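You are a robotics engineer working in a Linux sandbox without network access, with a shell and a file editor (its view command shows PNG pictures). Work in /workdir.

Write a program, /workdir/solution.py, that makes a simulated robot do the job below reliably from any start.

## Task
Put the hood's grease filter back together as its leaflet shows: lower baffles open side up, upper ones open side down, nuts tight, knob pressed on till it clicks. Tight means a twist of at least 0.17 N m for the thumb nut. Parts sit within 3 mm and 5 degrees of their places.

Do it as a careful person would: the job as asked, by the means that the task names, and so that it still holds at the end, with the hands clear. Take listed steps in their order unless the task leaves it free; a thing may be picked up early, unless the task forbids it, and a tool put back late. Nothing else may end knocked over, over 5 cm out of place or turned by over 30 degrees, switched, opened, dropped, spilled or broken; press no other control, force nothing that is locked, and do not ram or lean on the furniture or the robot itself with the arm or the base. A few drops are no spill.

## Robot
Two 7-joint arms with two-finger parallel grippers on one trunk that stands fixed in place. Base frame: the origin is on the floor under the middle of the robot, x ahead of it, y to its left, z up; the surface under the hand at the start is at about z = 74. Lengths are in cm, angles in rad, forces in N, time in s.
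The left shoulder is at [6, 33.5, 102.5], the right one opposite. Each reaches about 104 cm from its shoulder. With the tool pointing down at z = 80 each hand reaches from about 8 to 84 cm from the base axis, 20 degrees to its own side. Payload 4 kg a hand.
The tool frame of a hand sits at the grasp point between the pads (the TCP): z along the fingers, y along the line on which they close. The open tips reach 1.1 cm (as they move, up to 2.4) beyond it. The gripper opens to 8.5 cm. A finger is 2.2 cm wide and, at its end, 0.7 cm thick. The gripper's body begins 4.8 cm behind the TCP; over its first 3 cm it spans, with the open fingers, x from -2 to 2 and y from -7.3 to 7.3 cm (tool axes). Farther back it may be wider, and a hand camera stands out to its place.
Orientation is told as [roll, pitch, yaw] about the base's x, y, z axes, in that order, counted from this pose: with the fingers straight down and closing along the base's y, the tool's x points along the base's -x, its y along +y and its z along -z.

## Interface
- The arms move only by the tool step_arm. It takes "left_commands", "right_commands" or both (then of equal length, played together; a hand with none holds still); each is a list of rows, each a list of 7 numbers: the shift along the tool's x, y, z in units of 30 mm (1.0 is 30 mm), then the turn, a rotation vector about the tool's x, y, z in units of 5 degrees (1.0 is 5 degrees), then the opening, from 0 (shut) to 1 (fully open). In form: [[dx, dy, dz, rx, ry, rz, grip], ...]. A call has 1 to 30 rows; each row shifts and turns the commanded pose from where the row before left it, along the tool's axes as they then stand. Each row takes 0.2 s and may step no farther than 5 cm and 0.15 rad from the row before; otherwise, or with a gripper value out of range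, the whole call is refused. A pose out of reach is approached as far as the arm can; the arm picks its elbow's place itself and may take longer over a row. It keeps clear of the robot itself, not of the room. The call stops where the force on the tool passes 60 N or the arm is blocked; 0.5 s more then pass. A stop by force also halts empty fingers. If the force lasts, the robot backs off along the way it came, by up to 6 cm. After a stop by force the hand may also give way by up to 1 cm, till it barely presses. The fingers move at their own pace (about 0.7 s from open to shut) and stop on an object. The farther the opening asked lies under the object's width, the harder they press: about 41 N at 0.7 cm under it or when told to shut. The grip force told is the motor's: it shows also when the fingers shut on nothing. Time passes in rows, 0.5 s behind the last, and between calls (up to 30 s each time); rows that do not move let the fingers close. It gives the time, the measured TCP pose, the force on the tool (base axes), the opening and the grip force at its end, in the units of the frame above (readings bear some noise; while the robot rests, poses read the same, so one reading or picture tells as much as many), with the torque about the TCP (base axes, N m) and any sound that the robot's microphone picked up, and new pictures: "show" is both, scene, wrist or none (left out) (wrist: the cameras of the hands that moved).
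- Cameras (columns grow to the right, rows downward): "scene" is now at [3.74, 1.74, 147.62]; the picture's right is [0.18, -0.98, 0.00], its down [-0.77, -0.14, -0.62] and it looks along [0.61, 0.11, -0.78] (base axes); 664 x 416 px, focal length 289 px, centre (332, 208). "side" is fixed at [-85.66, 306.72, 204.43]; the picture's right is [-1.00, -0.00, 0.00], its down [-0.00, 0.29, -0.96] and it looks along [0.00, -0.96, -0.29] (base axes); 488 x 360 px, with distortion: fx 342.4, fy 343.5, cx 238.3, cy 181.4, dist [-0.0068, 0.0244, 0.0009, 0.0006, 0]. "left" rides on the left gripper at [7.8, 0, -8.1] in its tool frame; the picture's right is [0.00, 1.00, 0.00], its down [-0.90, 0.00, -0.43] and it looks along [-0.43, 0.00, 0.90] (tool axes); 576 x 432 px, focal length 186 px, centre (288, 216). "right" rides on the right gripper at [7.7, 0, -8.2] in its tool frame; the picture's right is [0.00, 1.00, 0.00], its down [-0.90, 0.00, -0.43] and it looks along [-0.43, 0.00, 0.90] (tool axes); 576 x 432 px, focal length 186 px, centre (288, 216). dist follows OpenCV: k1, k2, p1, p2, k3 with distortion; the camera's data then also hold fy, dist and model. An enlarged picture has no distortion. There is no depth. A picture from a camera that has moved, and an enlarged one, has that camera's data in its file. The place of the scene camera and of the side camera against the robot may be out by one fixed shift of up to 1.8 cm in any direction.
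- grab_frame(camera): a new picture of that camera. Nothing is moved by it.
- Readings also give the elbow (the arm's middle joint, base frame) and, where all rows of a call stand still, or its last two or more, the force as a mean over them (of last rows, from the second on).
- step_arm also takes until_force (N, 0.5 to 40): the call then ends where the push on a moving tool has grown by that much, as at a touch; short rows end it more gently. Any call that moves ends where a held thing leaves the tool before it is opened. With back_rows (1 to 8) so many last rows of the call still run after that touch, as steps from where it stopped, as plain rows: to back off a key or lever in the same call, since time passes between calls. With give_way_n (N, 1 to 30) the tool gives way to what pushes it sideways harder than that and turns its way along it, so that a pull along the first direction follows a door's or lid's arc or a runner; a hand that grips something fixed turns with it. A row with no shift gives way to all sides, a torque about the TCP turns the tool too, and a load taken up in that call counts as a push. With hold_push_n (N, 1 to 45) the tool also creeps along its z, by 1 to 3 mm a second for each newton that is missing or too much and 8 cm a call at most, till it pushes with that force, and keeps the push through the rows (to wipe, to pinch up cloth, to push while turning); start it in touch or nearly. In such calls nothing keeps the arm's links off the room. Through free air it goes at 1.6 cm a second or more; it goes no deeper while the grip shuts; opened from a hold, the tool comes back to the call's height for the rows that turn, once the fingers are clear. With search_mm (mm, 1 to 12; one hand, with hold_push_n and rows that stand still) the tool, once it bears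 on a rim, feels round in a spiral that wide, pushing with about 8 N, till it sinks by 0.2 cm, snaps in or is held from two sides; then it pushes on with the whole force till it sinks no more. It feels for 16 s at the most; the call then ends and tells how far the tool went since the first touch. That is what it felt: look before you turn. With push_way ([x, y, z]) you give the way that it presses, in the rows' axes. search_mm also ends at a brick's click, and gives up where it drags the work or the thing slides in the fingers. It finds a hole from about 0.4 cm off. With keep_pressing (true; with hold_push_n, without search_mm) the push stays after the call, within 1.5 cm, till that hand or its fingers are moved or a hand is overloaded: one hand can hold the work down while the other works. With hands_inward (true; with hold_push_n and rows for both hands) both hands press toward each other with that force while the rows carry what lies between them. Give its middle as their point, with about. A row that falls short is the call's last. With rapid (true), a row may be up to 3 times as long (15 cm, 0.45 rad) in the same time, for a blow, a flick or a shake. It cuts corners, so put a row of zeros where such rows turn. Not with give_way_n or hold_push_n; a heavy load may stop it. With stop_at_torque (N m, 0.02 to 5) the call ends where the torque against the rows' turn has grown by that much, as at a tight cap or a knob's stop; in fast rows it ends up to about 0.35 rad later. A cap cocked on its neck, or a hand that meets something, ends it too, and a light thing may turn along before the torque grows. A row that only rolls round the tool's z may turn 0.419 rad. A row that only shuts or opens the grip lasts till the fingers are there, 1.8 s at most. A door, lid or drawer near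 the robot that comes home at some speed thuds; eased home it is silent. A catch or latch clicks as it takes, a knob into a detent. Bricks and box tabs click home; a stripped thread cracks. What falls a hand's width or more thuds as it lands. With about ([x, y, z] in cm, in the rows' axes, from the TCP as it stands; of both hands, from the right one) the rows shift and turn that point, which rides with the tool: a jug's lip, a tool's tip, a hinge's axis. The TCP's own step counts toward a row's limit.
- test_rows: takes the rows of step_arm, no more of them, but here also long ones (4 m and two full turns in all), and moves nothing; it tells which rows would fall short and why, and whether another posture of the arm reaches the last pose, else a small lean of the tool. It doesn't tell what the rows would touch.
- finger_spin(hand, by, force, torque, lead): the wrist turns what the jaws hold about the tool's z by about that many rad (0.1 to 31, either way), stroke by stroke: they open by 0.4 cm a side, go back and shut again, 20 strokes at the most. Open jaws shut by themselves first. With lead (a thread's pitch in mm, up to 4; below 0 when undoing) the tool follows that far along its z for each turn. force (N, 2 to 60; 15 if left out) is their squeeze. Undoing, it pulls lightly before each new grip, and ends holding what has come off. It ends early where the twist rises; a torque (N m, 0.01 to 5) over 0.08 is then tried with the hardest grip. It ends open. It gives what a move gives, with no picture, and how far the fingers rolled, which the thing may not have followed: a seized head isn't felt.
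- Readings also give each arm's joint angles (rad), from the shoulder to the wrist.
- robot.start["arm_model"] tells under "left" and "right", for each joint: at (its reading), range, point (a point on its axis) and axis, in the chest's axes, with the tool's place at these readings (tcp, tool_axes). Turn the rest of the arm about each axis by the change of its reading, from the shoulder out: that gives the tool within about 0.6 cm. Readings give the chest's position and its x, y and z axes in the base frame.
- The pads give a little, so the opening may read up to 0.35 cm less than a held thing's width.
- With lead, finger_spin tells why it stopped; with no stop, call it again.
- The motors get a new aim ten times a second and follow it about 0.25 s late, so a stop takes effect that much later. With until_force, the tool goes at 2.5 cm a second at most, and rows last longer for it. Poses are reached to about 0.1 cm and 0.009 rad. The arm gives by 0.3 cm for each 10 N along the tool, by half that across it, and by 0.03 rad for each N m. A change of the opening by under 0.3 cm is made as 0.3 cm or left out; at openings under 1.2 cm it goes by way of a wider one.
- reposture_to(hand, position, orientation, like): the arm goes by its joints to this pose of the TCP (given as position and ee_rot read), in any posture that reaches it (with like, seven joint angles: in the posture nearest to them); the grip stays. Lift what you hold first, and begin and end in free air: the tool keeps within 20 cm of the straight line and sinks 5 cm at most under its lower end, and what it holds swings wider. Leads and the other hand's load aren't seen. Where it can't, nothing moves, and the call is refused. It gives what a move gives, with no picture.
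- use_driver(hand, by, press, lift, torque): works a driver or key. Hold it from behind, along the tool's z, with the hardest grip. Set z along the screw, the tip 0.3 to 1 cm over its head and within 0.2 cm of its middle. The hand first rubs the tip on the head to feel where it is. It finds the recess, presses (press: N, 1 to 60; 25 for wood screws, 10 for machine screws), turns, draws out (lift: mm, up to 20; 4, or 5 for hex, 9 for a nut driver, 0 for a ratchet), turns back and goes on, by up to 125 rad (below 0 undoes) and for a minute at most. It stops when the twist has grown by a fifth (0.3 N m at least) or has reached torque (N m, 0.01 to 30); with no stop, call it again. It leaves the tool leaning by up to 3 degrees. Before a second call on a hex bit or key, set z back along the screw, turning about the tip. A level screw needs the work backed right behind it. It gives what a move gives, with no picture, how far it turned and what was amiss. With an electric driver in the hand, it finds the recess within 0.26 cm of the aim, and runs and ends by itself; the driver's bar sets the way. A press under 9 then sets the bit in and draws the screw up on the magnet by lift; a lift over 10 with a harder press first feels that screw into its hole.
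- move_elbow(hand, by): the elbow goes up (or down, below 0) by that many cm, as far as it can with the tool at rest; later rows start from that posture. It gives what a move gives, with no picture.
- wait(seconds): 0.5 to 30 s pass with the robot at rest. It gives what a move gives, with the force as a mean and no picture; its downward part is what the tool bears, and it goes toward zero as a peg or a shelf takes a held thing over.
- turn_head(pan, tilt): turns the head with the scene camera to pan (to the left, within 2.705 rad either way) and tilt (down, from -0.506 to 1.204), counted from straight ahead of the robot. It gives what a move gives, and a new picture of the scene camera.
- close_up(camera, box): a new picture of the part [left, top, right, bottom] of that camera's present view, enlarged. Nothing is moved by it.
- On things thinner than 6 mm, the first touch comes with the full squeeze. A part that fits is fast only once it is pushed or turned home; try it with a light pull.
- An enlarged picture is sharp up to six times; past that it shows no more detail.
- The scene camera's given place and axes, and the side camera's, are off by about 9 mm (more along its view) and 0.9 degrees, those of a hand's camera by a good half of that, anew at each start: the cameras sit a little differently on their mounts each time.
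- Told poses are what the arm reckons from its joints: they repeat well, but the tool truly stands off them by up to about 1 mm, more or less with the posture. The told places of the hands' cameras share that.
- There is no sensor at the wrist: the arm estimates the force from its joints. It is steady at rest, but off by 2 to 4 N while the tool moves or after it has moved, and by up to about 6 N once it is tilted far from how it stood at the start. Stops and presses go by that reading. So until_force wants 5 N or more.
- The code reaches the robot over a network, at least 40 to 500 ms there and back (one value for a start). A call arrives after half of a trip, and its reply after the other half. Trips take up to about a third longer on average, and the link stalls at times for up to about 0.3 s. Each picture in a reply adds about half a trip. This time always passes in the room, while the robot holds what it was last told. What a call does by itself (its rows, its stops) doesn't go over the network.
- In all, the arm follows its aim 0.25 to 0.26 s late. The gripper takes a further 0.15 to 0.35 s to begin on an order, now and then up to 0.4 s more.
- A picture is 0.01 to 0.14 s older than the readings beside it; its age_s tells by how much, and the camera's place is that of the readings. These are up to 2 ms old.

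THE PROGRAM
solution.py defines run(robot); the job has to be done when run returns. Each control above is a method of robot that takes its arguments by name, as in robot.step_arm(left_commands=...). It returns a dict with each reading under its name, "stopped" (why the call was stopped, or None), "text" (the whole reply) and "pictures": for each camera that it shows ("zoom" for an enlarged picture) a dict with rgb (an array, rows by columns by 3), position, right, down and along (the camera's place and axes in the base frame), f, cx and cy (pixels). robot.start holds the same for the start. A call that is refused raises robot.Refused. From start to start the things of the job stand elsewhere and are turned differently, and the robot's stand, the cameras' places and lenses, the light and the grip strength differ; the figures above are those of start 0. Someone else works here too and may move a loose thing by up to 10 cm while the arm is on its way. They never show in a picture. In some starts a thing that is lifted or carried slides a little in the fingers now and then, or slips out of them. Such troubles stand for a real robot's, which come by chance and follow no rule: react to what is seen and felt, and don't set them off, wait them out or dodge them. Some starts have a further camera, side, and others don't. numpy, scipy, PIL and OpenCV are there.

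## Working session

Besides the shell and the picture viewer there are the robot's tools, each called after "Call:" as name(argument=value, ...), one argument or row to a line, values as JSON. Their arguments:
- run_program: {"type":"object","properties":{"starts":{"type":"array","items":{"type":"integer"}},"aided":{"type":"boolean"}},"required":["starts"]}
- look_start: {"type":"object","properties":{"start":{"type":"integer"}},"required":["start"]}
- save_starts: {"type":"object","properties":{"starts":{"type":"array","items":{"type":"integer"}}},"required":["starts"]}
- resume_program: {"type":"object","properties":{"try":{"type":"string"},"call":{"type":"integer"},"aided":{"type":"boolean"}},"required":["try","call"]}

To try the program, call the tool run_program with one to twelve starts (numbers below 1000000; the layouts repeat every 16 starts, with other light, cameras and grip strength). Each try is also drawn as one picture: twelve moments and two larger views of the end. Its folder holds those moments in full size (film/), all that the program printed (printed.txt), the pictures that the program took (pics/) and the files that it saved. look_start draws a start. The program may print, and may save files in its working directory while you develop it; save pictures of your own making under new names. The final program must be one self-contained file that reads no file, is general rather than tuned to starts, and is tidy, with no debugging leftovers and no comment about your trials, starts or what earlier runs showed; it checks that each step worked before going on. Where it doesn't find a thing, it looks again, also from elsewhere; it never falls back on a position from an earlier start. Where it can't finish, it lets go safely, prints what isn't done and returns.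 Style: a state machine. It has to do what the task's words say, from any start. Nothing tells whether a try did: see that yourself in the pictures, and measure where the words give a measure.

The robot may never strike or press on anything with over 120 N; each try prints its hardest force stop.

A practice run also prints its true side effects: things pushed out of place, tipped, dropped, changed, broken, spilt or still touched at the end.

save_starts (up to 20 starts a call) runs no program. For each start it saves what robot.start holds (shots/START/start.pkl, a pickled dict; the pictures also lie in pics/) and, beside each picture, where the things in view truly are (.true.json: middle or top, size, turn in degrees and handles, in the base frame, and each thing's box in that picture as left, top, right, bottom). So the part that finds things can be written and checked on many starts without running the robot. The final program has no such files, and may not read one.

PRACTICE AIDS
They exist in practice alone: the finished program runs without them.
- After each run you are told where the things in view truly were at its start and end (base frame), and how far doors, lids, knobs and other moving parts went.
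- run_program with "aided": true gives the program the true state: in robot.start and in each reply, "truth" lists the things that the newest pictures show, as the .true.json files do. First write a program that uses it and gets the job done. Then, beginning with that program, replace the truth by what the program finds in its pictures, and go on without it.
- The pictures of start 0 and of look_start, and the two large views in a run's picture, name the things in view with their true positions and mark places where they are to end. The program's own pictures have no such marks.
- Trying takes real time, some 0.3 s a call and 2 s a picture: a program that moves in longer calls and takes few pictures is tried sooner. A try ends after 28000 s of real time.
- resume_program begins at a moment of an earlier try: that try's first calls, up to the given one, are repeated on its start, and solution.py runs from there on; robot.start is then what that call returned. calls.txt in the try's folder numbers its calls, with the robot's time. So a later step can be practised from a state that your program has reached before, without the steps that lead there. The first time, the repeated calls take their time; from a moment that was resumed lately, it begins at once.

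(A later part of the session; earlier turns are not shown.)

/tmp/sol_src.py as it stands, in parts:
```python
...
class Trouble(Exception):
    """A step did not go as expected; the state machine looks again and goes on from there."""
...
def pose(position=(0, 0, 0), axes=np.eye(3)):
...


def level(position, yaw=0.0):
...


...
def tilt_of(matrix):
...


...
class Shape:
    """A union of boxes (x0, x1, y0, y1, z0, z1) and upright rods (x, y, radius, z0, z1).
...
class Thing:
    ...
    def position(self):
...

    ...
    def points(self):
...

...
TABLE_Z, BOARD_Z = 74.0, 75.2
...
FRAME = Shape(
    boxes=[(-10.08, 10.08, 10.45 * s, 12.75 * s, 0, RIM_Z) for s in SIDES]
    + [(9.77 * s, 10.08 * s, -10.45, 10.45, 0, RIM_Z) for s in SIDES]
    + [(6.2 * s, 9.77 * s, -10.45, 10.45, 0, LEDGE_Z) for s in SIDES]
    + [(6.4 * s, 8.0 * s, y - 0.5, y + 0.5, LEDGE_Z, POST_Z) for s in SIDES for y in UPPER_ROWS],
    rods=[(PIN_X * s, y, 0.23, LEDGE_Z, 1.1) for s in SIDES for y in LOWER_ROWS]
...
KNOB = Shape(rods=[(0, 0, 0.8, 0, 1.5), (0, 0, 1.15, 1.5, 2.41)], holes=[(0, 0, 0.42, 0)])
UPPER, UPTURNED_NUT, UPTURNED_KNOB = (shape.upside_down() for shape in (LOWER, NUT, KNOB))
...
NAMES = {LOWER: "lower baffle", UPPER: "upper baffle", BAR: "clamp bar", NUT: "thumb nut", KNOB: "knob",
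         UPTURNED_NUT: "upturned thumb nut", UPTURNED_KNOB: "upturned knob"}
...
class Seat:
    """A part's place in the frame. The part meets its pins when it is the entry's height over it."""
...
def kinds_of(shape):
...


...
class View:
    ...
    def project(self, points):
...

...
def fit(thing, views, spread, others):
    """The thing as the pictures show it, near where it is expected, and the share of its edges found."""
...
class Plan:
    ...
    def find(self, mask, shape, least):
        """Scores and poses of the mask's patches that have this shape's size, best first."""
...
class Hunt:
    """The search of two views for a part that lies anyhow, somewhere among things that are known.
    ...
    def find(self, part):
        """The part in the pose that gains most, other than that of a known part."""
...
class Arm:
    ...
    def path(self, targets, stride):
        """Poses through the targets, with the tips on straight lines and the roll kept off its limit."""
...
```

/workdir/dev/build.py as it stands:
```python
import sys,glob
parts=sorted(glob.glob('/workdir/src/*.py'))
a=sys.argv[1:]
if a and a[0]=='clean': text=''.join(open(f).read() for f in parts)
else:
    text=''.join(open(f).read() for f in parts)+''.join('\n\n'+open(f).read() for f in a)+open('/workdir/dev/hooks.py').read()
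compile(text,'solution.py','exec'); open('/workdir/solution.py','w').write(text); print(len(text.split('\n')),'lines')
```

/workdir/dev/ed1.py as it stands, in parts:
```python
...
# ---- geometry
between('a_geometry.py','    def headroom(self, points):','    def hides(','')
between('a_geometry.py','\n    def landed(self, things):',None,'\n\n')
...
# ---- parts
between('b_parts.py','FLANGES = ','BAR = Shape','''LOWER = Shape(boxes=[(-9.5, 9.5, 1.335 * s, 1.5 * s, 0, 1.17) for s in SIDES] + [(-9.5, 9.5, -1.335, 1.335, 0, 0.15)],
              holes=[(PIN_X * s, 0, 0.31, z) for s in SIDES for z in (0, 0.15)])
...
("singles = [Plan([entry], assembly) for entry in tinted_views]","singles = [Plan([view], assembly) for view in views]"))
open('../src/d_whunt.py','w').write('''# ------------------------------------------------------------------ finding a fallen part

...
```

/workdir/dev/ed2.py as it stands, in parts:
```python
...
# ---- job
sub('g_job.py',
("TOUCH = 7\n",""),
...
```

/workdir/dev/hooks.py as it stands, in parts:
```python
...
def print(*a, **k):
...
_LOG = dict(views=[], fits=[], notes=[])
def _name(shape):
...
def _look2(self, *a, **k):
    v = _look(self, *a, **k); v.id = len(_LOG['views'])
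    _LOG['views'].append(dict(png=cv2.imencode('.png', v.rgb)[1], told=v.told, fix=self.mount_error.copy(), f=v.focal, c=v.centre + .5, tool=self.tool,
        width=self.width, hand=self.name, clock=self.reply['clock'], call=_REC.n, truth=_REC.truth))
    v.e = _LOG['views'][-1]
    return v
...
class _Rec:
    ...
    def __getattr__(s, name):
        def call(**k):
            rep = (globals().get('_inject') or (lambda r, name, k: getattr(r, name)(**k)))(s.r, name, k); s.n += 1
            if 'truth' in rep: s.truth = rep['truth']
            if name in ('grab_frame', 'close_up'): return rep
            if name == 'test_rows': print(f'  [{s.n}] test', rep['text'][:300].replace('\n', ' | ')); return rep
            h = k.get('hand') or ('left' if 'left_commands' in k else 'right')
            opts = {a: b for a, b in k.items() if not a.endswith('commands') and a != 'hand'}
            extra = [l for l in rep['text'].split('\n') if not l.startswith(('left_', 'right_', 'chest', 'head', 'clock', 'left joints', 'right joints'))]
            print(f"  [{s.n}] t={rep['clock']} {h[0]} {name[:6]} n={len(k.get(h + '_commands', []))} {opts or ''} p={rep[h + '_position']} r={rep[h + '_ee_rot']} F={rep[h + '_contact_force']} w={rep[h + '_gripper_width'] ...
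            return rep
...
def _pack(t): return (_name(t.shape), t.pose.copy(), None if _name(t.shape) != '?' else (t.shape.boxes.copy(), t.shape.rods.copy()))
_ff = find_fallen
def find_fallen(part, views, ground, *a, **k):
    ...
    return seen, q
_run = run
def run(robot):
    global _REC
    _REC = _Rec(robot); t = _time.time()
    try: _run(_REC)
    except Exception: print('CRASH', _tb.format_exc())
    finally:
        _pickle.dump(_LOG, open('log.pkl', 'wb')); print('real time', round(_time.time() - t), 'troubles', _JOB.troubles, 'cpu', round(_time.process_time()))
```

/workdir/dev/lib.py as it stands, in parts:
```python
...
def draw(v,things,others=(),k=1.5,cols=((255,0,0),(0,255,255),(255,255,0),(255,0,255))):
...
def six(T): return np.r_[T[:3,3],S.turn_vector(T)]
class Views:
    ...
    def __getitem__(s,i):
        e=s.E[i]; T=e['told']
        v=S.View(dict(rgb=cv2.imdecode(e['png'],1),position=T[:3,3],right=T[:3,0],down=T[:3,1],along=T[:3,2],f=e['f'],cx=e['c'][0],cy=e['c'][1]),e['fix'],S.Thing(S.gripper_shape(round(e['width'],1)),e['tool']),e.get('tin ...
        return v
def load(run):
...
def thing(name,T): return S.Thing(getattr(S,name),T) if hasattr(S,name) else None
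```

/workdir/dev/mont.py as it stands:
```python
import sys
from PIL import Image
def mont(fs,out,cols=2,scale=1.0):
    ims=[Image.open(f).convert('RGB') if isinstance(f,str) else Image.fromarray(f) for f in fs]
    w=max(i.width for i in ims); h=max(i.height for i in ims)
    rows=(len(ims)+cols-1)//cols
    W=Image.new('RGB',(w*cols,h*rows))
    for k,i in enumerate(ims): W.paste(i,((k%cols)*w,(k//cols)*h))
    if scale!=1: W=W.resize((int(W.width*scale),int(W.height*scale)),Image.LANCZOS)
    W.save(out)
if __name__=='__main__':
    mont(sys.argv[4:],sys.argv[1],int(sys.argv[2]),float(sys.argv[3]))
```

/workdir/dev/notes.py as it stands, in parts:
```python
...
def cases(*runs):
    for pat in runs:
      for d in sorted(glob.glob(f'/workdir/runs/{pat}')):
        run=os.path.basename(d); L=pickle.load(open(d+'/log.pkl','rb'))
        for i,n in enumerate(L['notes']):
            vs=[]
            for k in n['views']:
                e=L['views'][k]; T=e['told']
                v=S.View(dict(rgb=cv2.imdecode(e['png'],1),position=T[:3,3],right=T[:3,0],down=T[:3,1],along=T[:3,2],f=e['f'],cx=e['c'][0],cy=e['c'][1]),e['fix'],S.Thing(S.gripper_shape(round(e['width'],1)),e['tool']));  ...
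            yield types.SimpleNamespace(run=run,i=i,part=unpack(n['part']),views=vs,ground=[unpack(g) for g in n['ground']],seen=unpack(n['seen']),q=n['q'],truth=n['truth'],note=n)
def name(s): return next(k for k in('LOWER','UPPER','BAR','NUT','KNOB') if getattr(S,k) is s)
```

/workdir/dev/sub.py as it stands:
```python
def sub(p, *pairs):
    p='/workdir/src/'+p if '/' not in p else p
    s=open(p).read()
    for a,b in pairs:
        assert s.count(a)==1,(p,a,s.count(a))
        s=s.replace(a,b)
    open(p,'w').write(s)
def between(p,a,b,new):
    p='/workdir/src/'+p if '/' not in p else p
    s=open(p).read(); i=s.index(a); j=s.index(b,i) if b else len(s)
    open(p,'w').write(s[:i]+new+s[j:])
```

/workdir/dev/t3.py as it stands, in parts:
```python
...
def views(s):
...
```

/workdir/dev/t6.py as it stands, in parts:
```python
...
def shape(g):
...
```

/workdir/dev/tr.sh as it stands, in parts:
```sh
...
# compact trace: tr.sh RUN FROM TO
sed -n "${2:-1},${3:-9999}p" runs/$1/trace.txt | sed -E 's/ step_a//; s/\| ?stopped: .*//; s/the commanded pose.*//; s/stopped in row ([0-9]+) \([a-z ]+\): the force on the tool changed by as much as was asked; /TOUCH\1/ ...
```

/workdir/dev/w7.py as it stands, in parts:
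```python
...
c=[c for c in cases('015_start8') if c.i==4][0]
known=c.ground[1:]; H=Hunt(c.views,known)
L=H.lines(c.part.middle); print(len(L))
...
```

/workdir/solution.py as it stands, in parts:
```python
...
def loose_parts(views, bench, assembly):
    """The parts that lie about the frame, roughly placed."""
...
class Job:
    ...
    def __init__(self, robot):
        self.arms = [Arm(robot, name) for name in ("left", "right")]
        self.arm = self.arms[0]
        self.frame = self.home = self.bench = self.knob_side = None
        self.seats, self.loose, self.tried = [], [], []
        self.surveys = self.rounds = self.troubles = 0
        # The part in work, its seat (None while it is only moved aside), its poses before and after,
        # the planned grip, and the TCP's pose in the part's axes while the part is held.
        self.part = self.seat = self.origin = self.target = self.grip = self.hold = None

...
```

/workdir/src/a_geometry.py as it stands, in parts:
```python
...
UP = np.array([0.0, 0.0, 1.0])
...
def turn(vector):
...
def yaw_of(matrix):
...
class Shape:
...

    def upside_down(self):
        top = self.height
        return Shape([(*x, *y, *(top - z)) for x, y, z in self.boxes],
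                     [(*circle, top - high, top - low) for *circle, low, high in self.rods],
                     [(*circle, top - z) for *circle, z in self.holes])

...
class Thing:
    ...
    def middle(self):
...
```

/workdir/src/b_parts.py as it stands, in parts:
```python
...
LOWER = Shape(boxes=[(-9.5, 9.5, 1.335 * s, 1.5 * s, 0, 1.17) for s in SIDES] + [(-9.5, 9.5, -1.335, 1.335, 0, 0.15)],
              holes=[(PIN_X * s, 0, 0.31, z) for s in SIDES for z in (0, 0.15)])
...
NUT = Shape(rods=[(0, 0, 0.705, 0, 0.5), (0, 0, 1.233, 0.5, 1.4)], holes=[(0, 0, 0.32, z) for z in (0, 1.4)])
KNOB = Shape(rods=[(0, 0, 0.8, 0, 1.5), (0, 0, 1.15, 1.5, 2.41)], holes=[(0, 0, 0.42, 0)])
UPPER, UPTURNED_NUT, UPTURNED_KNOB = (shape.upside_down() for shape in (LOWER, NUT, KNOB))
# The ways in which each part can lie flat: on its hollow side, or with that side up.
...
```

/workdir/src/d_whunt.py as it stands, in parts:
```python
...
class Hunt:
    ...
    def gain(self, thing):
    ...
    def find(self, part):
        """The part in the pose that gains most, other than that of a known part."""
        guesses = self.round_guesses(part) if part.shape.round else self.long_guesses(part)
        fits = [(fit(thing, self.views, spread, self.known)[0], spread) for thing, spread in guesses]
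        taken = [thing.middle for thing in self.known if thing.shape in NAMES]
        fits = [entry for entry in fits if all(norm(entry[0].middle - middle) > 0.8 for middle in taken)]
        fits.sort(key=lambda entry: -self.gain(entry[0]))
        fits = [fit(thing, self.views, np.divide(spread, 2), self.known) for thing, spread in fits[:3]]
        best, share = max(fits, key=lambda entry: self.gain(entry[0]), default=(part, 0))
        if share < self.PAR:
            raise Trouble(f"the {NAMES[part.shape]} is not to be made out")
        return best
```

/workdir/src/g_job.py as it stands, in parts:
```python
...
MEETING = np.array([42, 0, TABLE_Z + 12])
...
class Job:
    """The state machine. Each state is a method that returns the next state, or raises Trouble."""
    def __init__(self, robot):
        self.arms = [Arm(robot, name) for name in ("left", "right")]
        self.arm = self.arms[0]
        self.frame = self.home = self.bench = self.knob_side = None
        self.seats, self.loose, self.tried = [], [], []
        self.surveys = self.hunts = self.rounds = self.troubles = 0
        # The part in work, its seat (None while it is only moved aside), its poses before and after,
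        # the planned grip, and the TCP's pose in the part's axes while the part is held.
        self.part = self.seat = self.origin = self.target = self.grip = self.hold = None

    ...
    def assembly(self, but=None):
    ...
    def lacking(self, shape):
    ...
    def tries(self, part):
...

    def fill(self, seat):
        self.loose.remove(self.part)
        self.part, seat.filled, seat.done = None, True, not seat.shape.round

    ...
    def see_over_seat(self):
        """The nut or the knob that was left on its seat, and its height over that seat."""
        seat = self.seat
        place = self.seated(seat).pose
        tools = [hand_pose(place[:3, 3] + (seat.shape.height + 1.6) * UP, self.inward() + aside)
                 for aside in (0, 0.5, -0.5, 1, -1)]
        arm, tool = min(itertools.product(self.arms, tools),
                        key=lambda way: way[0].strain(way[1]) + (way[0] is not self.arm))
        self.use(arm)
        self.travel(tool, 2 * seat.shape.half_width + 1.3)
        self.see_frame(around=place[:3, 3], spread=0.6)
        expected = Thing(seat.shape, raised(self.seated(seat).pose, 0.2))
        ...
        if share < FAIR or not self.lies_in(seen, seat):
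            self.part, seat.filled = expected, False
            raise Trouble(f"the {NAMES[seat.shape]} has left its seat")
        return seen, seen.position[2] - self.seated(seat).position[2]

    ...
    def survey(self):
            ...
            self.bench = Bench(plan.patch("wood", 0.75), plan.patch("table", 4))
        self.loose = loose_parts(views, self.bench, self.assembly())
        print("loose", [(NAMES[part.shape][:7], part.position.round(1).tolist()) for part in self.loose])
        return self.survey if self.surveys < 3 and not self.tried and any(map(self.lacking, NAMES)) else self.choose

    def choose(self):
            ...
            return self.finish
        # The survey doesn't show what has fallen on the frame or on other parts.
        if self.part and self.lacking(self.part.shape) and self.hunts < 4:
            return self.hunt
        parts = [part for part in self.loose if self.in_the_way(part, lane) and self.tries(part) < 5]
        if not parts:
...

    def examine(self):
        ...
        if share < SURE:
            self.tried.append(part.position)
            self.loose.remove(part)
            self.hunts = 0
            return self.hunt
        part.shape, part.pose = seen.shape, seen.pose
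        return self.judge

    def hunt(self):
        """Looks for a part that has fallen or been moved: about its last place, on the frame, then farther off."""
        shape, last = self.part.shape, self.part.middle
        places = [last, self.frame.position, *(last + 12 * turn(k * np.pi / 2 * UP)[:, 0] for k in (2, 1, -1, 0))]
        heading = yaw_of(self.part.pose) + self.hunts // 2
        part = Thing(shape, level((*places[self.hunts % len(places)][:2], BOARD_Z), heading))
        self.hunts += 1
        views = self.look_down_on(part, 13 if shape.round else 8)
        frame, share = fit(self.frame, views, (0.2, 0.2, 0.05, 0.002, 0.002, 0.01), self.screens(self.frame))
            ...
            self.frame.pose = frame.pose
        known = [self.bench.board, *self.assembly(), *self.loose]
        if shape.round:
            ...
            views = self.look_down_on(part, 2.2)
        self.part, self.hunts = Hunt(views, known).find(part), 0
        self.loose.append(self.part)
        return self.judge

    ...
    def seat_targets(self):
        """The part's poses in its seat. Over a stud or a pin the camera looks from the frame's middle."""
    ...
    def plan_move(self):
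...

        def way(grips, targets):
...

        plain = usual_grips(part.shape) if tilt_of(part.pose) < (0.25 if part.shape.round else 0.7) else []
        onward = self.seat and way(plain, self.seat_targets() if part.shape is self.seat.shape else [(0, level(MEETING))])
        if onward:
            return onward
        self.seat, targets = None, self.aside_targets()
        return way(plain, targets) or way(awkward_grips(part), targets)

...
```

```bash
cd /workdir/dev; python3 - <<'EOF'
from sub import *
sub('d_whunt.py',
('''        best, share = max(fits, key=lambda entry: self.gain(entry[0]), default=(part, 0))
        if share < self.PAR:
            raise Trouble(f"the {NAMES[part.shape]} is not to be made out")
        return best
''','''        best = max((thing for thing, share in fits if share > self.PAR), key=self.gain, default=None)
        if not best or self.gain(best) < (0 if part.shape.round else 0.25 * len(part.shape.points)):
            raise Trouble(f"the {NAMES[part.shape]} is not to be made out")
        return best
'''))
sub('g_job.py',("known = [self.bench.board, *self.assembly(), *self.loose]","known = [*self.assembly(), *self.loose]"))
sub('/workdir/dev/w6.py',("known=c.ground[1:]","known=c.ground[2:]"))
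sub('/workdir/dev/w7.py',("known=c.ground[1:]","known=c.ground[2:]"))
EOF
python3 w7.py | tail -12
export OMP_NUM_THREADS=1; (timeout 550 python3 w6.py '015_start[2-4]' '015_start11' > /tmp/w6a.txt 2>&1 &); timeout 550 python3 w6.py '015_start[06-8]' > /tmp/w6b.txt 2>&1; sleep 20; cat /tmp/w6a.txt /tmp/w6b.txt | cut -c1-200
```

```text
[65.6 12.8 77.4] 11 [135.] -> [65.5 12.7 77.6] 9 0.78 108
[49.6  3.1 77.1] 9 [156.] -> [49.7  2.7 77.2] 18 0.49 111
[65.5 12.2 77.7] 10 [126.] -> [65.5 12.7 77.6] 9 0.77 116
[50.3  3.  78. ] 22 [136.] -> [50.3  2.5 78. ] 22 0.32 54
[65.6 12.8 78.2] 7 [111.] -> [65.5 12.8 78. ] 7 0.65 70
[49.5  7.2 77. ] 1 [124.] -> [49.6  6.7 77. ] 15 0.28 57
[65.4 12.7 77.9] 30 [106.] -> [65.4 12.8 77.7] 20 0.71 72
[65.5  9.7 78.1] 12 [100.] -> [65.5  9.6 78.1] 11 0.5 20
[65.8 12.5 76.5] 14 [93.] -> [65.8 12.5 76.7] 15 0.56 38
[65.5 16.2 77. ] 8 [81.] -> [65.5 15.7 77.1] 9 0.51 41
[49.7  2.7 77.7] 5 [139.] -> [50.   2.6 77.5] 2 0.33 61
[50.5  2.2 78.6] 9 [122.] -> [50.7  2.4 78.4] 20 0.45 32
start2 0 upper baffle fq=0.79 | OK  g=219 n=300 q=0.95 upper baffle [62.7 -2.7 78.2] tilt 36 | the upper baffle is not to be made out 15s
start2 1 upper baffle fq=0.78 | OK  g=332 n=356 q=0.80 upper baffle [55.4  3.2 77.8] tilt 3 | the upper baffle is not to be made out 17s
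start2 2 thumb nut fq=0.88 | OK  g=91 n=159 q=0.93 thumb nut [49.8 -5.2 81.1] tilt 1 | the thumb nut is not to be seen 13s
start2 3 thumb nut fq=0.60 | OK  g=115 n=198 q=0.92 thumb nut [49.7 18.1 79.7] tilt 1 | the thumb nut is not to be seen 15s
start2 4 knob fq=0.83 | no  g=40 n=242 q=0.76 knob [45.9 20.  75.1] tilt 77 | the knob is not to be made out 25s
start2 5 knob fq=0.76 | no  g=50 n=241 q=0.81 knob [45.9 20.5 75. ] tilt 73 | the knob is not to be made out 28s
start2 6 knob fq=0.75 | no  g=5 n=263 q=0.69 knob [45.7 20.4 75.2] tilt 88 | no  g=1 n=163 q=0.73 knob [46.5 20.3 74.6] tilt 85 27s
start2 7 knob fq=0.80 | no  g=18 n=286 q=0.75 knob [45.9 21.3 75.1] tilt 89 | the knob is not to be made out 26s
start2 8 knob fq=0.81 | no  g=22 n=277 q=0.78 knob [46.  21.6 75.3] tilt 87 | the knob is not to be made out 26s

start11 0 upper baffle fq=0.76 | OK  g=352 n=287 q=0.84 upper baffle [60.6  3.7 76.9] tilt 0 | the upper baffle is not to be made out 19s
start0 0 lower baffle fq=0.77 | OK  g=218 n=460 q=0.85 lower baffle [67.  11.3 78.4] tilt 45 | the lower baffle is not to be made out 16s
start0 4 lower baffle fq=0.78 | no  g=236 n=478 q=0.96 lower baffle [66.4 10.  77.5] tilt 10 | OK  g=236 n=472 q=0.94 lower baffle [63.6  4.8 77.6] tilt 20 19s
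start0 6 lower baffle fq=0.78 | no  g=204 n=403 q=0.96 lower baffle [66.3 10.1 77.4] tilt 10 | OK  g=180 n=480 q=0.87 lower baffle [60.1 -6.8 77.5] tilt 3 15s
start0 8 lower baffle fq=0.74 | OK  g=180 n=468 q=0.89 lower baffle [60.2 10.1 77.7] tilt 9 | the lower baffle is not to be made out 15s
start6 0 lower baffle fq=0.80 | OK  g=299 n=464 q=0.93 lower baffle [61.8  9.3 77.9] tilt 22 | no  g=122 n=352 q=0.95 upper baffle [49.9  2.  78.1] tilt 66 15s
start7 0 upper baffle fq=0.83 | OK  g=266 n=392 q=0.88 upper baffle [63.5  0.8 77.8] tilt 3 | the upper baffle is not to be made out 14s
start7 1 upper baffle fq=0.72 | OK  g=381 n=285 q=0.82 upper baffle [62.4 -5.6 76.8] tilt 1 | the upper baffle is not to be made out 14s
start7 2 upper baffle fq=0.71 | OK  g=396 n=285 q=0.85 upper baffle [62.4 -9.8 76.8] tilt 0 | the upper baffle is not to be made out 14s
start8 0 lower baffle fq=0.81 | OK  g=214 n=479 q=0.95 lower baffle [68.4  7.2 77.7] tilt 11 | the lower baffle is not to be made out 15s
start8 1 lower baffle fq=0.79 | OK  g=214 n=455 q=0.91 lower baffle [ 60.9 -10.2  77.6] tilt 40 | the lower baffle is not to be made out 14s
start8 2 lower baffle fq=0.80 | OK  g=157 n=482 q=0.94 lower baffle [56.3 11.2 78.1] tilt 2 | the lower baffle is not to be made out 15s
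start8 3 lower baffle fq=0.76 | OK  g=348 n=440 q=0.91 lower baffle [61.2 -8.2 78.3] tilt 46 | the lower baffle is not to be made out 15s
start8 4 clamp bar fq=0.77 | OK  g=105 n=237 q=0.77 clamp bar [65.5 12.7 77.6] tilt 9 | the clamp bar is not to be made out 11s
```

```bash
cd /workdir/dev; python3 - <<'EOF'
from sub import *
sub('d_whunt.py',
("        if not best or self.gain(best) < (0 if part.shape.round else 0.25 * len(part.shape.points)):","        if not best or (not part.shape.round and self.gain(best) < 0.25 * len(part.shape.points)):"))
EOF
cat > w8.py <<'EOF'
# the two kinds' shares at every logged examination
from lib import *
from sol import *
for d in sorted(glob.glob(f'/workdir/runs/{sys.argv[1]}')):
    run=os.path.basename(d); V,F=load(run); done=set()
    for f in F:
        if len(f.get('views',[]))==2 and f['shape'] in sys.argv[2:] and tuple(f['views']) not in done and f['spread'][0]==0.8:
            done.add(tuple(f['views'])); vs=[V[i] for i in f['views']]; oth=[t for t in (thing(n,T) for n,T in f['others']) if t]
            out=[]
            for z in (BOARD_Z,TABLE_Z):
              if abs(f['prior'][2,3]-z)<0.1:
                for sh in kinds_of(getattr(S,f['shape'])):
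                    s,q=fit(Thing(sh,f['prior']),vs,f['spread'],oth); out.append((round(q,2),s.position.round(1).tolist()))
            print(run,f['views'],f['shape'],out,flush=True)
EOF
python3 w8.py '014*' KNOB NUT; python3 w8.py '015_start[2]' KNOB
```

```text
015_start2 [240, 241] KNOB [(np.float64(0.93), [43.3, 8.5, 74.0]), (np.float64(0.19), [43.7, 8.5, 74.0])]
015_start2 [248, 249] KNOB [(np.float64(0.37), [46.5, 19.7, 73.9]), (np.float64(0.34), [46.6, 19.7, 74.0])]
015_start2 [257, 258] KNOB [(np.float64(0.45), [46.6, 19.9, 74.0]), (np.float64(0.39), [46.6, 20.2, 74.0])]
015_start2 [266, 267] KNOB [(np.float64(0.36), [46.5, 19.8, 74.0]), (np.float64(0.36), [46.7, 20.1, 73.9])]
015_start2 [275, 276] KNOB [(np.float64(0.35), [46.5, 21.1, 73.9]), (np.float64(0.34), [46.5, 21.2, 74.0])]
015_start2 [284, 285] KNOB [(np.float64(0.35), [46.4, 21.6, 74.0]), (np.float64(0.41), [46.7, 21.5, 74.1])]
015_start2 [293, 294] KNOB [(np.float64(0.24), [46.3, 21.2, 75.2]), (np.float64(0.33), [46.8, 22.2, 75.1])]
015_start2 [299, 300] KNOB [(np.float64(0.37), [43.0, 20.5, 74.0]), (np.float64(0.84), [42.9, 20.9, 74.2])]
015_start2 [306, 307] KNOB [(np.float64(0.36), [45.0, 22.3, 74.0]), (np.float64(0.67), [45.0, 22.8, 74.2])]
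015_start2 [313, 314] KNOB [(np.float64(0.58), [46.4, 23.1, 74.1]), (np.float64(0.8), [46.3, 22.8, 74.2])]
015_start2 [320, 321] KNOB [(np.float64(0.53), [46.4, 23.1, 74.1]), (np.float64(0.8), [46.3, 22.8, 74.2])]
015_start2 [327, 328] KNOB [(np.float64(0.35), [46.2, 22.7, 74.0]), (np.float64(0.8), [45.9, 22.7, 74.2])]
015_start2 [334, 335] KNOB [(np.float64(0.45), [46.5, 23.2, 75.2]), (np.float64(0.56), [46.3, 22.5, 75.1])]
015_start2 [341, 342] KNOB [(np.float64(0.37), [45.8, 23.0, 74.0]), (np.float64(0.82), [45.7, 22.7, 74.2])]
015_start2 [348, 349] KNOB [(np.float64(0.49), [46.5, 22.6, 73.9]), (np.float64(0.81), [46.1, 22.6, 74.2])]
015_start2 [355, 356] KNOB [(np.float64(0.45), [46.4, 22.2, 75.2]), (np.float64(0.49), [46.4, 22.7, 75.1])]
015_start2 [362, 363] KNOB [(np.float64(0.46), [46.4, 22.5, 74.0]), (np.float64(0.81), [46.0, 22.6, 74.2])]
015_start2 [369, 370] KNOB [(np.float64(0.45), [46.5, 23.3, 75.1]), (np.float64(0.46), [46.3, 22.5, 75.2])]
015_start2 [379, 380] KNOB [(np.float64(0.53), [46.3, 23.0, 74.1]), (np.float64(0.81), [46.2, 22.6, 74.3])]
015_start2 [386, 387] KNOB [(np.float64(0.46), [46.3, 21.8, 75.2]), (np.float64(0.46), [46.3, 22.6, 75.2])]
015_start2 [393, 394] KNOB [(np.float64(0.52), [46.3, 22.8, 74.1]), (np.float64(0.81), [46.2, 22.5, 74.2])]
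015_start2 [400, 401] KNOB [(np.float64(0.37), [45.6, 22.9, 74.1]), (np.float64(0.79), [45.7, 22.5, 74.2])]
015_start2 [407, 408] KNOB [(np.float64(0.52), [46.4, 23.2, 75.2]), (np.float64(0.48), [46.3, 22.5, 75.2])]
015_start2 [414, 415] KNOB [(np.float64(0.46), [45.8, 22.0, 73.8]), (np.float64(0.82), [45.8, 22.0, 74.2])]
015_start2 [421, 422] KNOB [(np.float64(0.38), [45.8, 22.5, 74.1]), (np.float64(0.83), [45.7, 22.1, 74.2])]
015_start2 [428, 429] KNOB [(np.float64(0.39), [46.4, 22.5, 75.2]), (np.float64(0.43), [46.0, 22.7, 75.2])]
015_start2 [435, 436] KNOB [(np.float64(0.45), [46.5, 23.2, 75.1]), (np.float64(0.54), [46.3, 22.6, 75.1])]
015_start2 [442, 443] KNOB [(np.float64(0.43), [46.3, 23.2, 75.1]), (np.float64(0.51), [46.3, 22.7, 75.2])]
015_start2 [449, 450] KNOB [(np.float64(0.42), [46.4, 23.1, 74.1]), (np.float64(0.63), [46.3, 22.7, 74.2])]
015_start2 [456, 457] KNOB [(np.float64(0.47), [46.4, 23.1, 75.2]), (np.float64(0.53), [46.4, 22.6, 75.1])]
015_start2 [463, 464] KNOB [(np.float64(0.53), [46.4, 23.1, 74.1]), (np.float64(0.81), [46.4, 22.7, 74.2])]
015_start2 [470, 471] KNOB [(np.float64(0.43), [46.4, 23.2, 74.0]), (np.float64(0.78), [46.4, 22.8, 74.2])]
015_start2 [477, 478] KNOB [(np.float64(0.48), [46.4, 23.0, 74.0]), (np.float64(0.81), [46.4, 22.8, 74.2])]
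015_start2 [484, 485] KNOB [(np.float64(0.41), [46.4, 23.2, 75.2]), (np.float64(0.49), [46.4, 22.6, 75.0])]
015_start2 [491, 492] KNOB [(np.float64(0.43), [46.4, 23.2, 74.1]), (np.float64(0.72), [46.3, 22.8, 74.2])]
015_start2 [498, 499] KNOB [(np.float64(0.5), [46.3, 23.1, 74.0]), (np.float64(0.81), [46.3, 22.8, 74.2])]
015_start2 [505, 506] KNOB [(np.float64(0.43), [46.3, 23.3, 75.2]), (np.float64(0.5), [46.4, 22.9, 75.2])]
015_start2 [512, 513] KNOB [(np.float64(0.43), [46.3, 23.3, 74.0]), (np.float64(0.79), [46.2, 22.9, 74.3])]
015_start2 [522, 523] KNOB [(np.float64(0.39), [46.3, 22.5, 75.2]), (np.float64(0.47), [46.4, 23.0, 75.1])]
015_start2 [529, 530] KNOB [(np.float64(0.4), [46.3, 22.1, 75.2]), (np.float64(0.45), [46.4, 22.6, 75.1])]
015_start2 [536, 537] KNOB [(np.float64(0.48), [46.4, 23.1, 74.0]), (np.float64(0.8), [46.4, 22.8, 74.2])]
015_start2 [543, 544] KNOB [(np.float64(0.51), [46.3, 23.1, 74.0]), (np.float64(0.78), [46.2, 22.8, 74.3])]
015_start2 [550, 551] KNOB [(np.float64(0.43), [46.4, 23.4, 75.2]), (np.float64(0.49), [46.4, 22.8, 75.1])]
015_start2 [557, 558] KNOB [(np.float64(0.54), [46.4, 23.1, 74.1]), (np.float64(0.8), [46.4, 22.8, 74.3])]
015_start2 [564, 565] KNOB [(np.float64(0.51), [46.4, 23.2, 74.1]), (np.float64(0.79), [46.4, 22.8, 74.2])]
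015_start2 [571, 572] KNOB [(np.float64(0.42), [46.3, 23.2, 74.1]), (np.float64(0.78), [46.3, 22.8, 74.2])]
015_start2 [578, 579] KNOB [(np.float64(0.49), [46.3, 23.1, 74.1]), (np.float64(0.81), [46.2, 22.8, 74.3])]
015_start2 [585, 586] KNOB [(np.float64(0.44), [46.4, 23.2, 75.2]), (np.float64(0.51), [46.4, 22.7, 75.1])]
015_start2 [592, 593] KNOB [(np.float64(0.39), [46.3, 22.2, 75.2]), (np.float64(0.47), [46.4, 22.9, 75.2])]
015_start2 [599, 600] KNOB [(np.float64(0.54), [46.4, 22.7, 73.9]), (np.float64(0.82), [46.4, 22.9, 74.2])]
015_start2 [606, 607] KNOB [(np.float64(0.51), [46.4, 23.3, 74.1]), (np.float64(0.79), [46.4, 22.9, 74.3])]
015_start2 [613, 614] KNOB [(np.float64(0.33), [45.5, 23.3, 74.0]), (np.float64(0.71), [45.4, 22.9, 74.2])]
015_start2 [620, 621] KNOB [(np.float64(0.51), [46.5, 23.3, 75.1]), (np.float64(0.58), [46.4, 22.7, 75.1])]
015_start2 [627, 628] KNOB [(np.float64(0.49), [46.3, 23.2, 74.0]), (np.float64(0.79), [46.2, 22.8, 74.2])]
015_start2 [634, 635] KNOB [(np.float64(0.47), [46.3, 23.3, 74.0]), (np.float64(0.8), [46.2, 22.9, 74.2])]
015_start2 [641, 642] KNOB [(np.float64(0.57), [46.4, 23.2, 74.1]), (np.float64(0.82), [46.4, 22.8, 74.2])]
015_start2 [648, 649] KNOB [(np.float64(0.52), [46.5, 23.2, 74.0]), (np.float64(0.61), [46.4, 22.9, 74.2])]
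015_start2 [655, 656] KNOB [(np.float64(0.32), [45.5, 22.7, 73.9]), (np.float64(0.78), [45.5, 22.8, 74.2])]
015_start2 [662, 663] KNOB [(np.float64(0.53), [46.3, 23.1, 74.1]), (np.float64(0.8), [46.2, 22.8, 74.2])]
015_start2 [669, 670] KNOB [(np.float64(0.49), [46.3, 23.2, 74.1]), (np.float64(0.81), [46.2, 22.8, 74.2])]
015_start2 [676, 677] KNOB [(np.float64(0.41), [46.3, 22.1, 75.2]), (np.float64(0.49), [46.4, 22.8, 75.2])]
```

```bash
cd /workdir/dev; cat > w9.py <<'EOF'
from lib import *
from sol import *
V,F=load('015_start2'); ims=[]
for ids,sh,p in (([240,241],KNOB,[43.3,8.5,74]),([313,314],UPTURNED_KNOB,[46.3,22.8,74.2]),([257,258],None,[46,20.5,74])):
    vs=[V[i] for i in ids]
    if sh: s,q=fit(Thing(sh,level(p)),vs,(0.3,0.3,0.2,0.02,0.02,0),[]); print(six(s.pose),q)
    for v in vs:
        v.rgb=np.uint8(255*(v.rgb/255)**0.5)
        c=v.project(np.add([p],[0,0,1.2]))[0]; k=2.2; r=int(2.3*v.focal/19*k)
        for im in ([cv2.resize(v.rgb,None,fx=k,fy=k,interpolation=cv2.INTER_CUBIC)]+([draw(v,[s],k=k)] if sh else [])):
            im=np.pad(im,((400,400),(400,400),(0,0))); x,y=(c*k+400).astype(int)
            ims.append(cv2.resize(im[y-r:y+r,x-r:x+r],(400,400)))
mont(ims,'/workdir/pics/a.png',4,1)
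EOF
python3 w9.py
```

```text
[43.307  8.468 74.044 -0.001  0.001  0.   ] 0.9337016574585635
[46.348 22.782 74.22   0.    -0.003  0.   ] 0.793939393939394
```

View /workdir/pics/a.png

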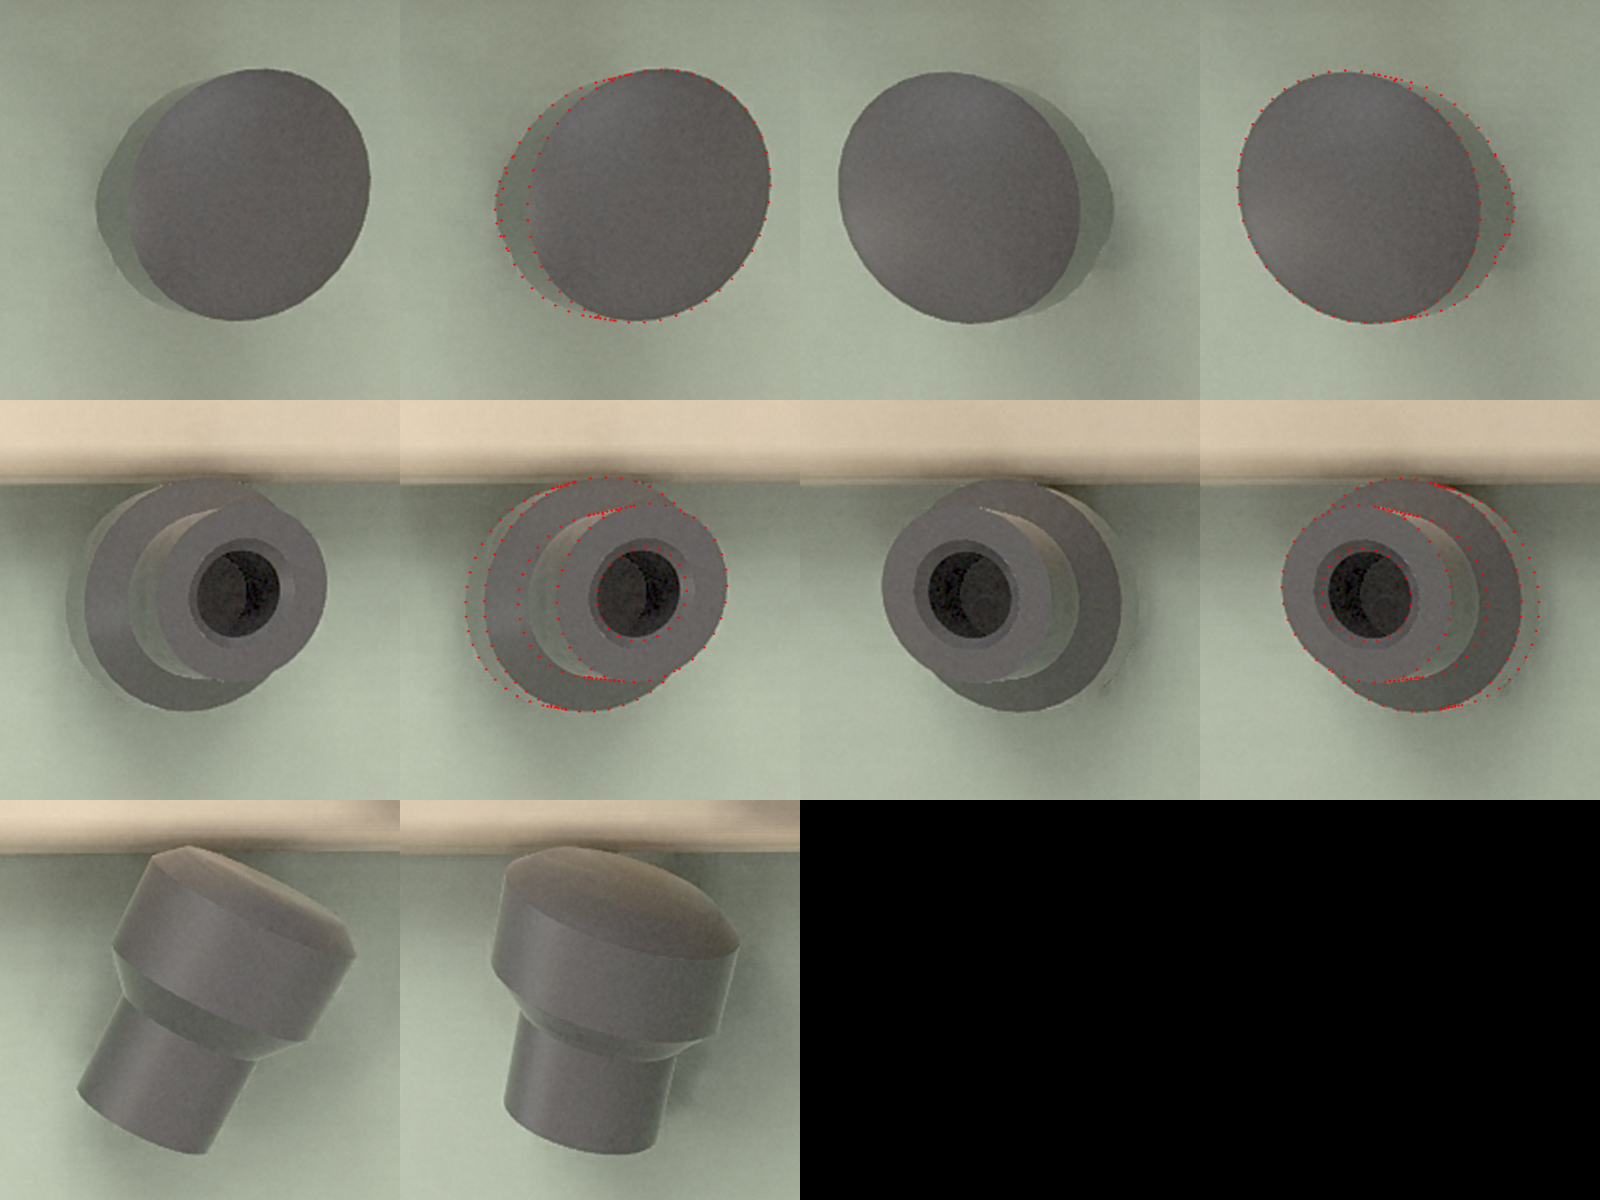

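```bash
cd /workdir/dev; cat > w10.py <<'EOF'
from notes import *
from sol import *
V,F=load('015_start2')
def flip(s,top): return Shape([],[(*c,top-h,top-l) for *c,l,h in s.rods],[(*c,top-z) for *c,z in s.holes])
side=[V[257],V[258]]
s0=Hunt(side,[Thing(FRAME,level((64,0,75.2)))]).find(Thing(KNOB,level((45.9,20.5,74))))
print(six(s0.pose),s0.pose[:3,2])
up=[V[240],V[241]]; dn=[V[313],V[314]]
def test(r,c,a,b,R):
    K=Shape(rods=[(0,0,r,0,a+.1),(0,0,R,a,b)],holes=[(0,0,0.5,0),(0,0,r+.005,c)])
    A,qa=fit(Thing(K,level([43.3,8.5,74])),up,(.1,.1,.1,.005,.005,0),[])
    B,qb=fit(Thing(flip(K,b+.22),level([46.35,22.8,74])),dn,(.1,.1,.1,.005,.005,0),[])
    C,qc=fit(Thing(K,s0.pose),side,(.1,.1,.1,.08,.08,0),[])
    print((r,c,a,b,R),round(qa,2),round(qb,2),round(qc,2),A.position[2].round(2),B.position[2].round(2),np.degrees(tilt_of(C.pose)).round(),C.points()[:,2].min().round(2),flush=True)
for r in (.75,.78,.8):
  for c,a,b in ((1.2,1.5,2.41),(1.1,1.45,2.41),(1.2,1.6,2.5),(1.3,1.6,2.5),(1.2,1.55,2.45)): test(r,c,a,b,1.15)
EOF
python3 w10.py
```

```text
[44.807 20.97  74.778  0.295  1.266 -0.295] [ 0.886 -0.375  0.273]
(0.75, 1.2, 1.5, 2.41, 1.15) 0.9 0.69 0.75 74.04 74.0 75.0 74.11
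(0.75, 1.1, 1.45, 2.41, 1.15) 0.94 0.66 0.71 74.04 73.99 75.0 74.11
(0.75, 1.2, 1.6, 2.5, 1.15) 0.93 0.72 0.77 73.95 74.01 73.0 73.96
(0.75, 1.3, 1.6, 2.5, 1.15) 0.93 0.74 0.72 73.95 74.0 72.0 73.96
(0.75, 1.2, 1.55, 2.45, 1.15) 0.92 0.72 0.75 74.0 74.0 73.0 74.06
(0.78, 1.2, 1.5, 2.41, 1.15) 0.93 0.88 0.79 74.04 74.01 75.0 74.06
(0.78, 1.1, 1.45, 2.41, 1.15) 0.95 0.88 0.78 74.04 73.99 75.0 74.07
(0.78, 1.2, 1.6, 2.5, 1.15) 0.93 0.89 0.82 73.96 73.97 73.0 74.0
(0.78, 1.3, 1.6, 2.5, 1.15) 0.93 0.88 0.69 73.96 73.98 71.0 74.02
(0.78, 1.2, 1.55, 2.45, 1.15) 0.93 0.88 0.86 74.0 74.0 73.0 74.02
(0.8, 1.2, 1.5, 2.41, 1.15) 0.93 0.89 0.82 74.04 74.0 74.0 74.01
(0.8, 1.1, 1.45, 2.41, 1.15) 0.95 0.89 0.83 74.05 73.99 74.0 74.0
(0.8, 1.2, 1.6, 2.5, 1.15) 0.93 0.89 0.83 73.96 73.95 73.0 73.94
(0.8, 1.3, 1.6, 2.5, 1.15) 0.93 0.89 0.73 73.96 73.95 72.0 73.93
(0.8, 1.2, 1.55, 2.45, 1.15) 0.93 0.89 0.85 74.01 73.98 73.0 73.97
```

```bash
cd /workdir/dev; python3 - <<'EOF'
from sub import *
sub('a_geometry.py',
('''    def upside_down(self):
        top = self.height
''','''    def upside_down(self, dome=0.0):
        top = self.height + dome
'''))
sub('b_parts.py',
("KNOB = Shape(rods=[(0, 0, 0.8, 0, 1.5), (0, 0, 1.15, 1.5, 2.41)], holes=[(0, 0, 0.42, 0)])","KNOB = Shape(rods=[(0, 0, 0.79, 0, 1.65), (0, 0, 1.15, 1.55, 2.45)], holes=[(0, 0, 0.42, 0), (0, 0, 0.8, 1.2)])"),
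("UPPER, UPTURNED_NUT, UPTURNED_KNOB = (shape.upside_down() for shape in (LOWER, NUT, KNOB))","UPPER, UPTURNED_NUT, UPTURNED_KNOB = LOWER.upside_down(), NUT.upside_down(), KNOB.upside_down(dome=0.22)"))
sub('g_job.py',
("self.seats, self.loose, self.tried = [], [], []","self.seats, self.loose, self.missing, self.tried = [], [], [], []"),
("self.surveys = self.hunts = self.rounds","self.surveys = self.rounds"),
('''            self.part, seat.filled = expected, False
''','''            self.missing.append(expected)
            seat.filled = False
'''),
('''        self.loose = loose_parts(views, self.bench, self.assembly())
''','''        before, self.loose = self.loose, loose_parts(views, self.bench, self.assembly())
        # The survey doesn't show what has fallen on the frame or on other parts.
        self.missing += [part for part in before if all(norm(part.middle - new.middle) > 1.5 for new in self.loose)]
'''),
('''        # The survey doesn't show what has fallen on the frame or on other parts.
        if self.part and self.lacking(self.part.shape) and self.hunts < 4:
            return self.hunt
''','''        self.missing = [part for part in self.missing if self.lacking(part.shape) and self.tries(part) < 8]
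        if self.missing:
            self.part = min(self.missing, key=self.tries)
            return self.hunt
'''),
('''            self.tried.append(part.position)
            self.loose.remove(part)
            self.hunts = 0
            return self.hunt
''','''            self.loose.remove(part)
            self.missing.append(part)
            return self.hunt
'''),
('''        shape, last = self.part.shape, self.part.middle
        places = [last, self.frame.position, *(last + 12 * turn(k * np.pi / 2 * UP)[:, 0] for k in (2, 1, -1, 0))]
        heading = yaw_of(self.part.pose) + self.hunts // 2
        part = Thing(shape, level((*places[self.hunts % len(places)][:2], BOARD_Z), heading))
        self.hunts += 1
''','''        shape, last, count = self.part.shape, self.part.middle, self.hunts(self.part)
        self.hunted.append(last)
        places = [last, self.frame.position, *(last + 12 * turn(k * np.pi / 2 * UP)[:, 0] for k in (2, 1, -1, 0))]
        part = Thing(shape, level((*places[count % len(places)][:2], BOARD_Z), yaw_of(self.part.pose) + count // 2))
'''),
("        self.part, self.hunts = Hunt(views, known).find(part), 0\n","        self.part = Hunt(views, known).find(part)\n"),
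("self.loose, self.missing, self.tried = [], [], [], []","self.loose, self.missing, self.tried, self.hunted = [], [], [], [], []"),
("if self.lacking(part.shape) and self.tries(part) < 8]","if self.lacking(part.shape) and self.hunts(part) < 6]"),
("min(self.missing, key=self.tries)","min(self.missing, key=self.hunts)"),
('''    def fill(self, seat):
''','''    def hunts(self, part):
        return sum(norm(part.middle - spot) < 1 for spot in self.hunted)

    def fill(self, seat):
'''),
)
between('/workdir/dev/hooks.py','_ff = find_fallen','_run = run','''def _near(views, shape, middle):
    truth = [e for e in (views[-1].e['truth'] or []) if e['name'] in NAMES[shape]]
    return min(truth, key=lambda e: norm(e['centre'] - middle), default=None)
_find = Hunt.find
def _find2(self, part):
    _QUIET.append(1); t = _time.process_time(); seen = part; note = dict(part=_pack(part), views=[v.id for v in self.views], ground=[_pack(part)] * 2 + [_pack(g) for g in self.known], q=0)
    _LOG['notes'].append(note)
    try:
        seen = _find(self, part); return seen
    finally:
        _QUIET.pop(); near = _near(self.views, part.shape, seen.middle); note.update(seen=_pack(seen), truth=near)
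        print(f"fallen#{len(_LOG['notes'])-1} v{self.views[0].id} {_name(part.shape)} from {part.middle.round(1)} -> {_name(seen.shape) if seen is not part else None} g={self.gain(seen):.0f} mid {seen.middle.round(1)} tilt {np.degrees(tilt_of(seen.pose)):.0f} | truth", near and (near['centre'], near['tilt']), f'cpu {_time.process_time() - t:.0f}')
Hunt.find = _find2
class _Abort(BaseException): pass
''')
sub('/workdir/dev/hooks.py',
("truth=_REC.truth))","truth=_REC.truth, tint=self.wood_tint))"),
("            if 'truth' in rep: s.truth = rep['truth']\n","            if 'truth' in rep: s.truth = rep['truth']\n            if rep.get('clock', 0) > globals().get('_LIMIT', 2400): raise _Abort()\n"),
("""ey={rep[h + '_elbow'][1]} j7={rep[h + '_joint angles'][6]}\"""","""ey={rep[h + '_elbow'][1]} J={np.round(rep[h + '_joint angles'], 1).tolist()}\""""),
("    except Exception: print('CRASH', _tb.format_exc())\n","    except Exception: print('CRASH', _tb.format_exc())\n    except _Abort: print('Not done: aborted by the clock')\n"))
sub('/workdir/dev/tr.sh',(r"s/ ey=[-0-9.]+ j7=[-0-9.]+//;",r"s/ ey=[-0-9.]+ J=\[[^]]*\]//;"))
sub('/workdir/dev/notes.py',("e['tool'])); v.e=e","e['tool']),e.get('tint')); v.e=e"),("for k in('LOWER','UPPER','BAR','NUT','KNOB')","for k in('LOWER','UPPER','BAR','NUT','KNOB','UPTURNED_NUT','UPTURNED_KNOB')"))
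EOF
rm -f seeded.py; cd ..; python3 dev/build.py clean; python3 -m pyflakes solution.py 2>&1 | head; awk 'length>120{print FILENAME": "FNR}' src/*.py; python3 - <<'EOF'
import pickle
s=pickle.load(open('/workdir/shots/0/start.pkl','rb'))
for j in s['arm_model']['left']['joints'] if 'joints' in s['arm_model']['left'] else [s['arm_model']['left']]: print(j)
EOF
```

```text
1752 lines
python3.13: No module named pyflakes
src/g_job.py: 387
{'at': [-0.02461, 0.28152, -0.59114, 1.51652, 0.15778, 1.39138, 2.56441], 'range': [[-3.05433, 3.05433], [-2.19911, 2.19911], [-3.05433, 3.05433], [0.03491, 2.53073], [-3.05433, 3.05433], [-2.04204, 2.04204], [-3.05433, 3.05433]], 'point': [[6.0, 33.0, -12.84], [5.99, 33.54, 0.0], [11.81, 34.32, 20.21], [17.33, 33.92, 40.52], [34.2, 22.21, 36.9], [42.93, 16.51, 35.02], [42.92, 16.49, 18.27]], 'axis': [[0.0, 0.0, -1.0], [-0.0246, 0.9997, 0.0], [0.2777, 0.0068, 0.9606], [0.5148, 0.8432, -0.1548], [0.825, -0.5363, -0.1782], [0.545, 0.8384, -0.0003], [0.0002, -0.0004, -1.0]], 'slides': [False, False, False, False, False, False, False], 'tcp': [42.92, 16.49, 4.07], 'tool_axes': [[-1.0, -0.0008, -0.0001], [-0.0008, 1.0, -0.0004], [0.0002, -0.0004, -1.0]]}
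```

```bash
cd /workdir/dev; python3 - <<'EOF'
from sub import *
sub('g_job.py',
('''        self.missing += [part for part in before if all(norm(part.middle - new.middle) > 1.5 for new in self.loose)]
''','''        self.missing += [part for part in before if not any(
            new.shape in kinds_of(part.shape) and norm(part.middle - new.middle) < 1.5 for new in self.loose)]
'''),
('''        onward = self.seat and way(plain, self.seat_targets() if part.shape is self.seat.shape else [(0, level(MEETING))])
        if onward:
            return onward
''','''        if self.seat:
            onward = way(plain, self.seat_targets() if part.shape is self.seat.shape else [(0, level(MEETING))])
            if onward:
                return onward
'''))
EOF
cat > flip.py <<'EOF'
# practice: turns parts over and back
_SCRIPT = [LOWER if np.random.default_rng().random() < 0.5 else UPPER, None, NUT, None, KNOB, None]
_LIMIT = 900
def _choose(self):
    if not _SCRIPT: return self.finish
    want = _SCRIPT.pop(0)
    last = self.part
    if want is None: self.part = min((p for p in self.loose if p.shape in kinds_of(last.shape)), key=lambda p: norm(p.position - last.position))
    else: self.part = min((p for p in self.loose if p.shape is want), key=lambda p: abs(p.position[1]))
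    return self.examine
def _judge(self):
    part = self.part; self.tried.append(part.position)
    print('is', NAMES[part.shape])
    self.seat = Seat(next(s for s in kinds_of(part.shape) if s is not part.shape), np.eye(4), 0)
    return self.pick_up
_choose.__name__ = 'choose'; _judge.__name__ = 'judge'; Job.choose = _choose; Job.judge = _judge
import os as _os; print('cwd', _os.getcwd())
EOF
cd ..; python3 dev/build.py dev/flip.py
```

```text
1845 lines
```

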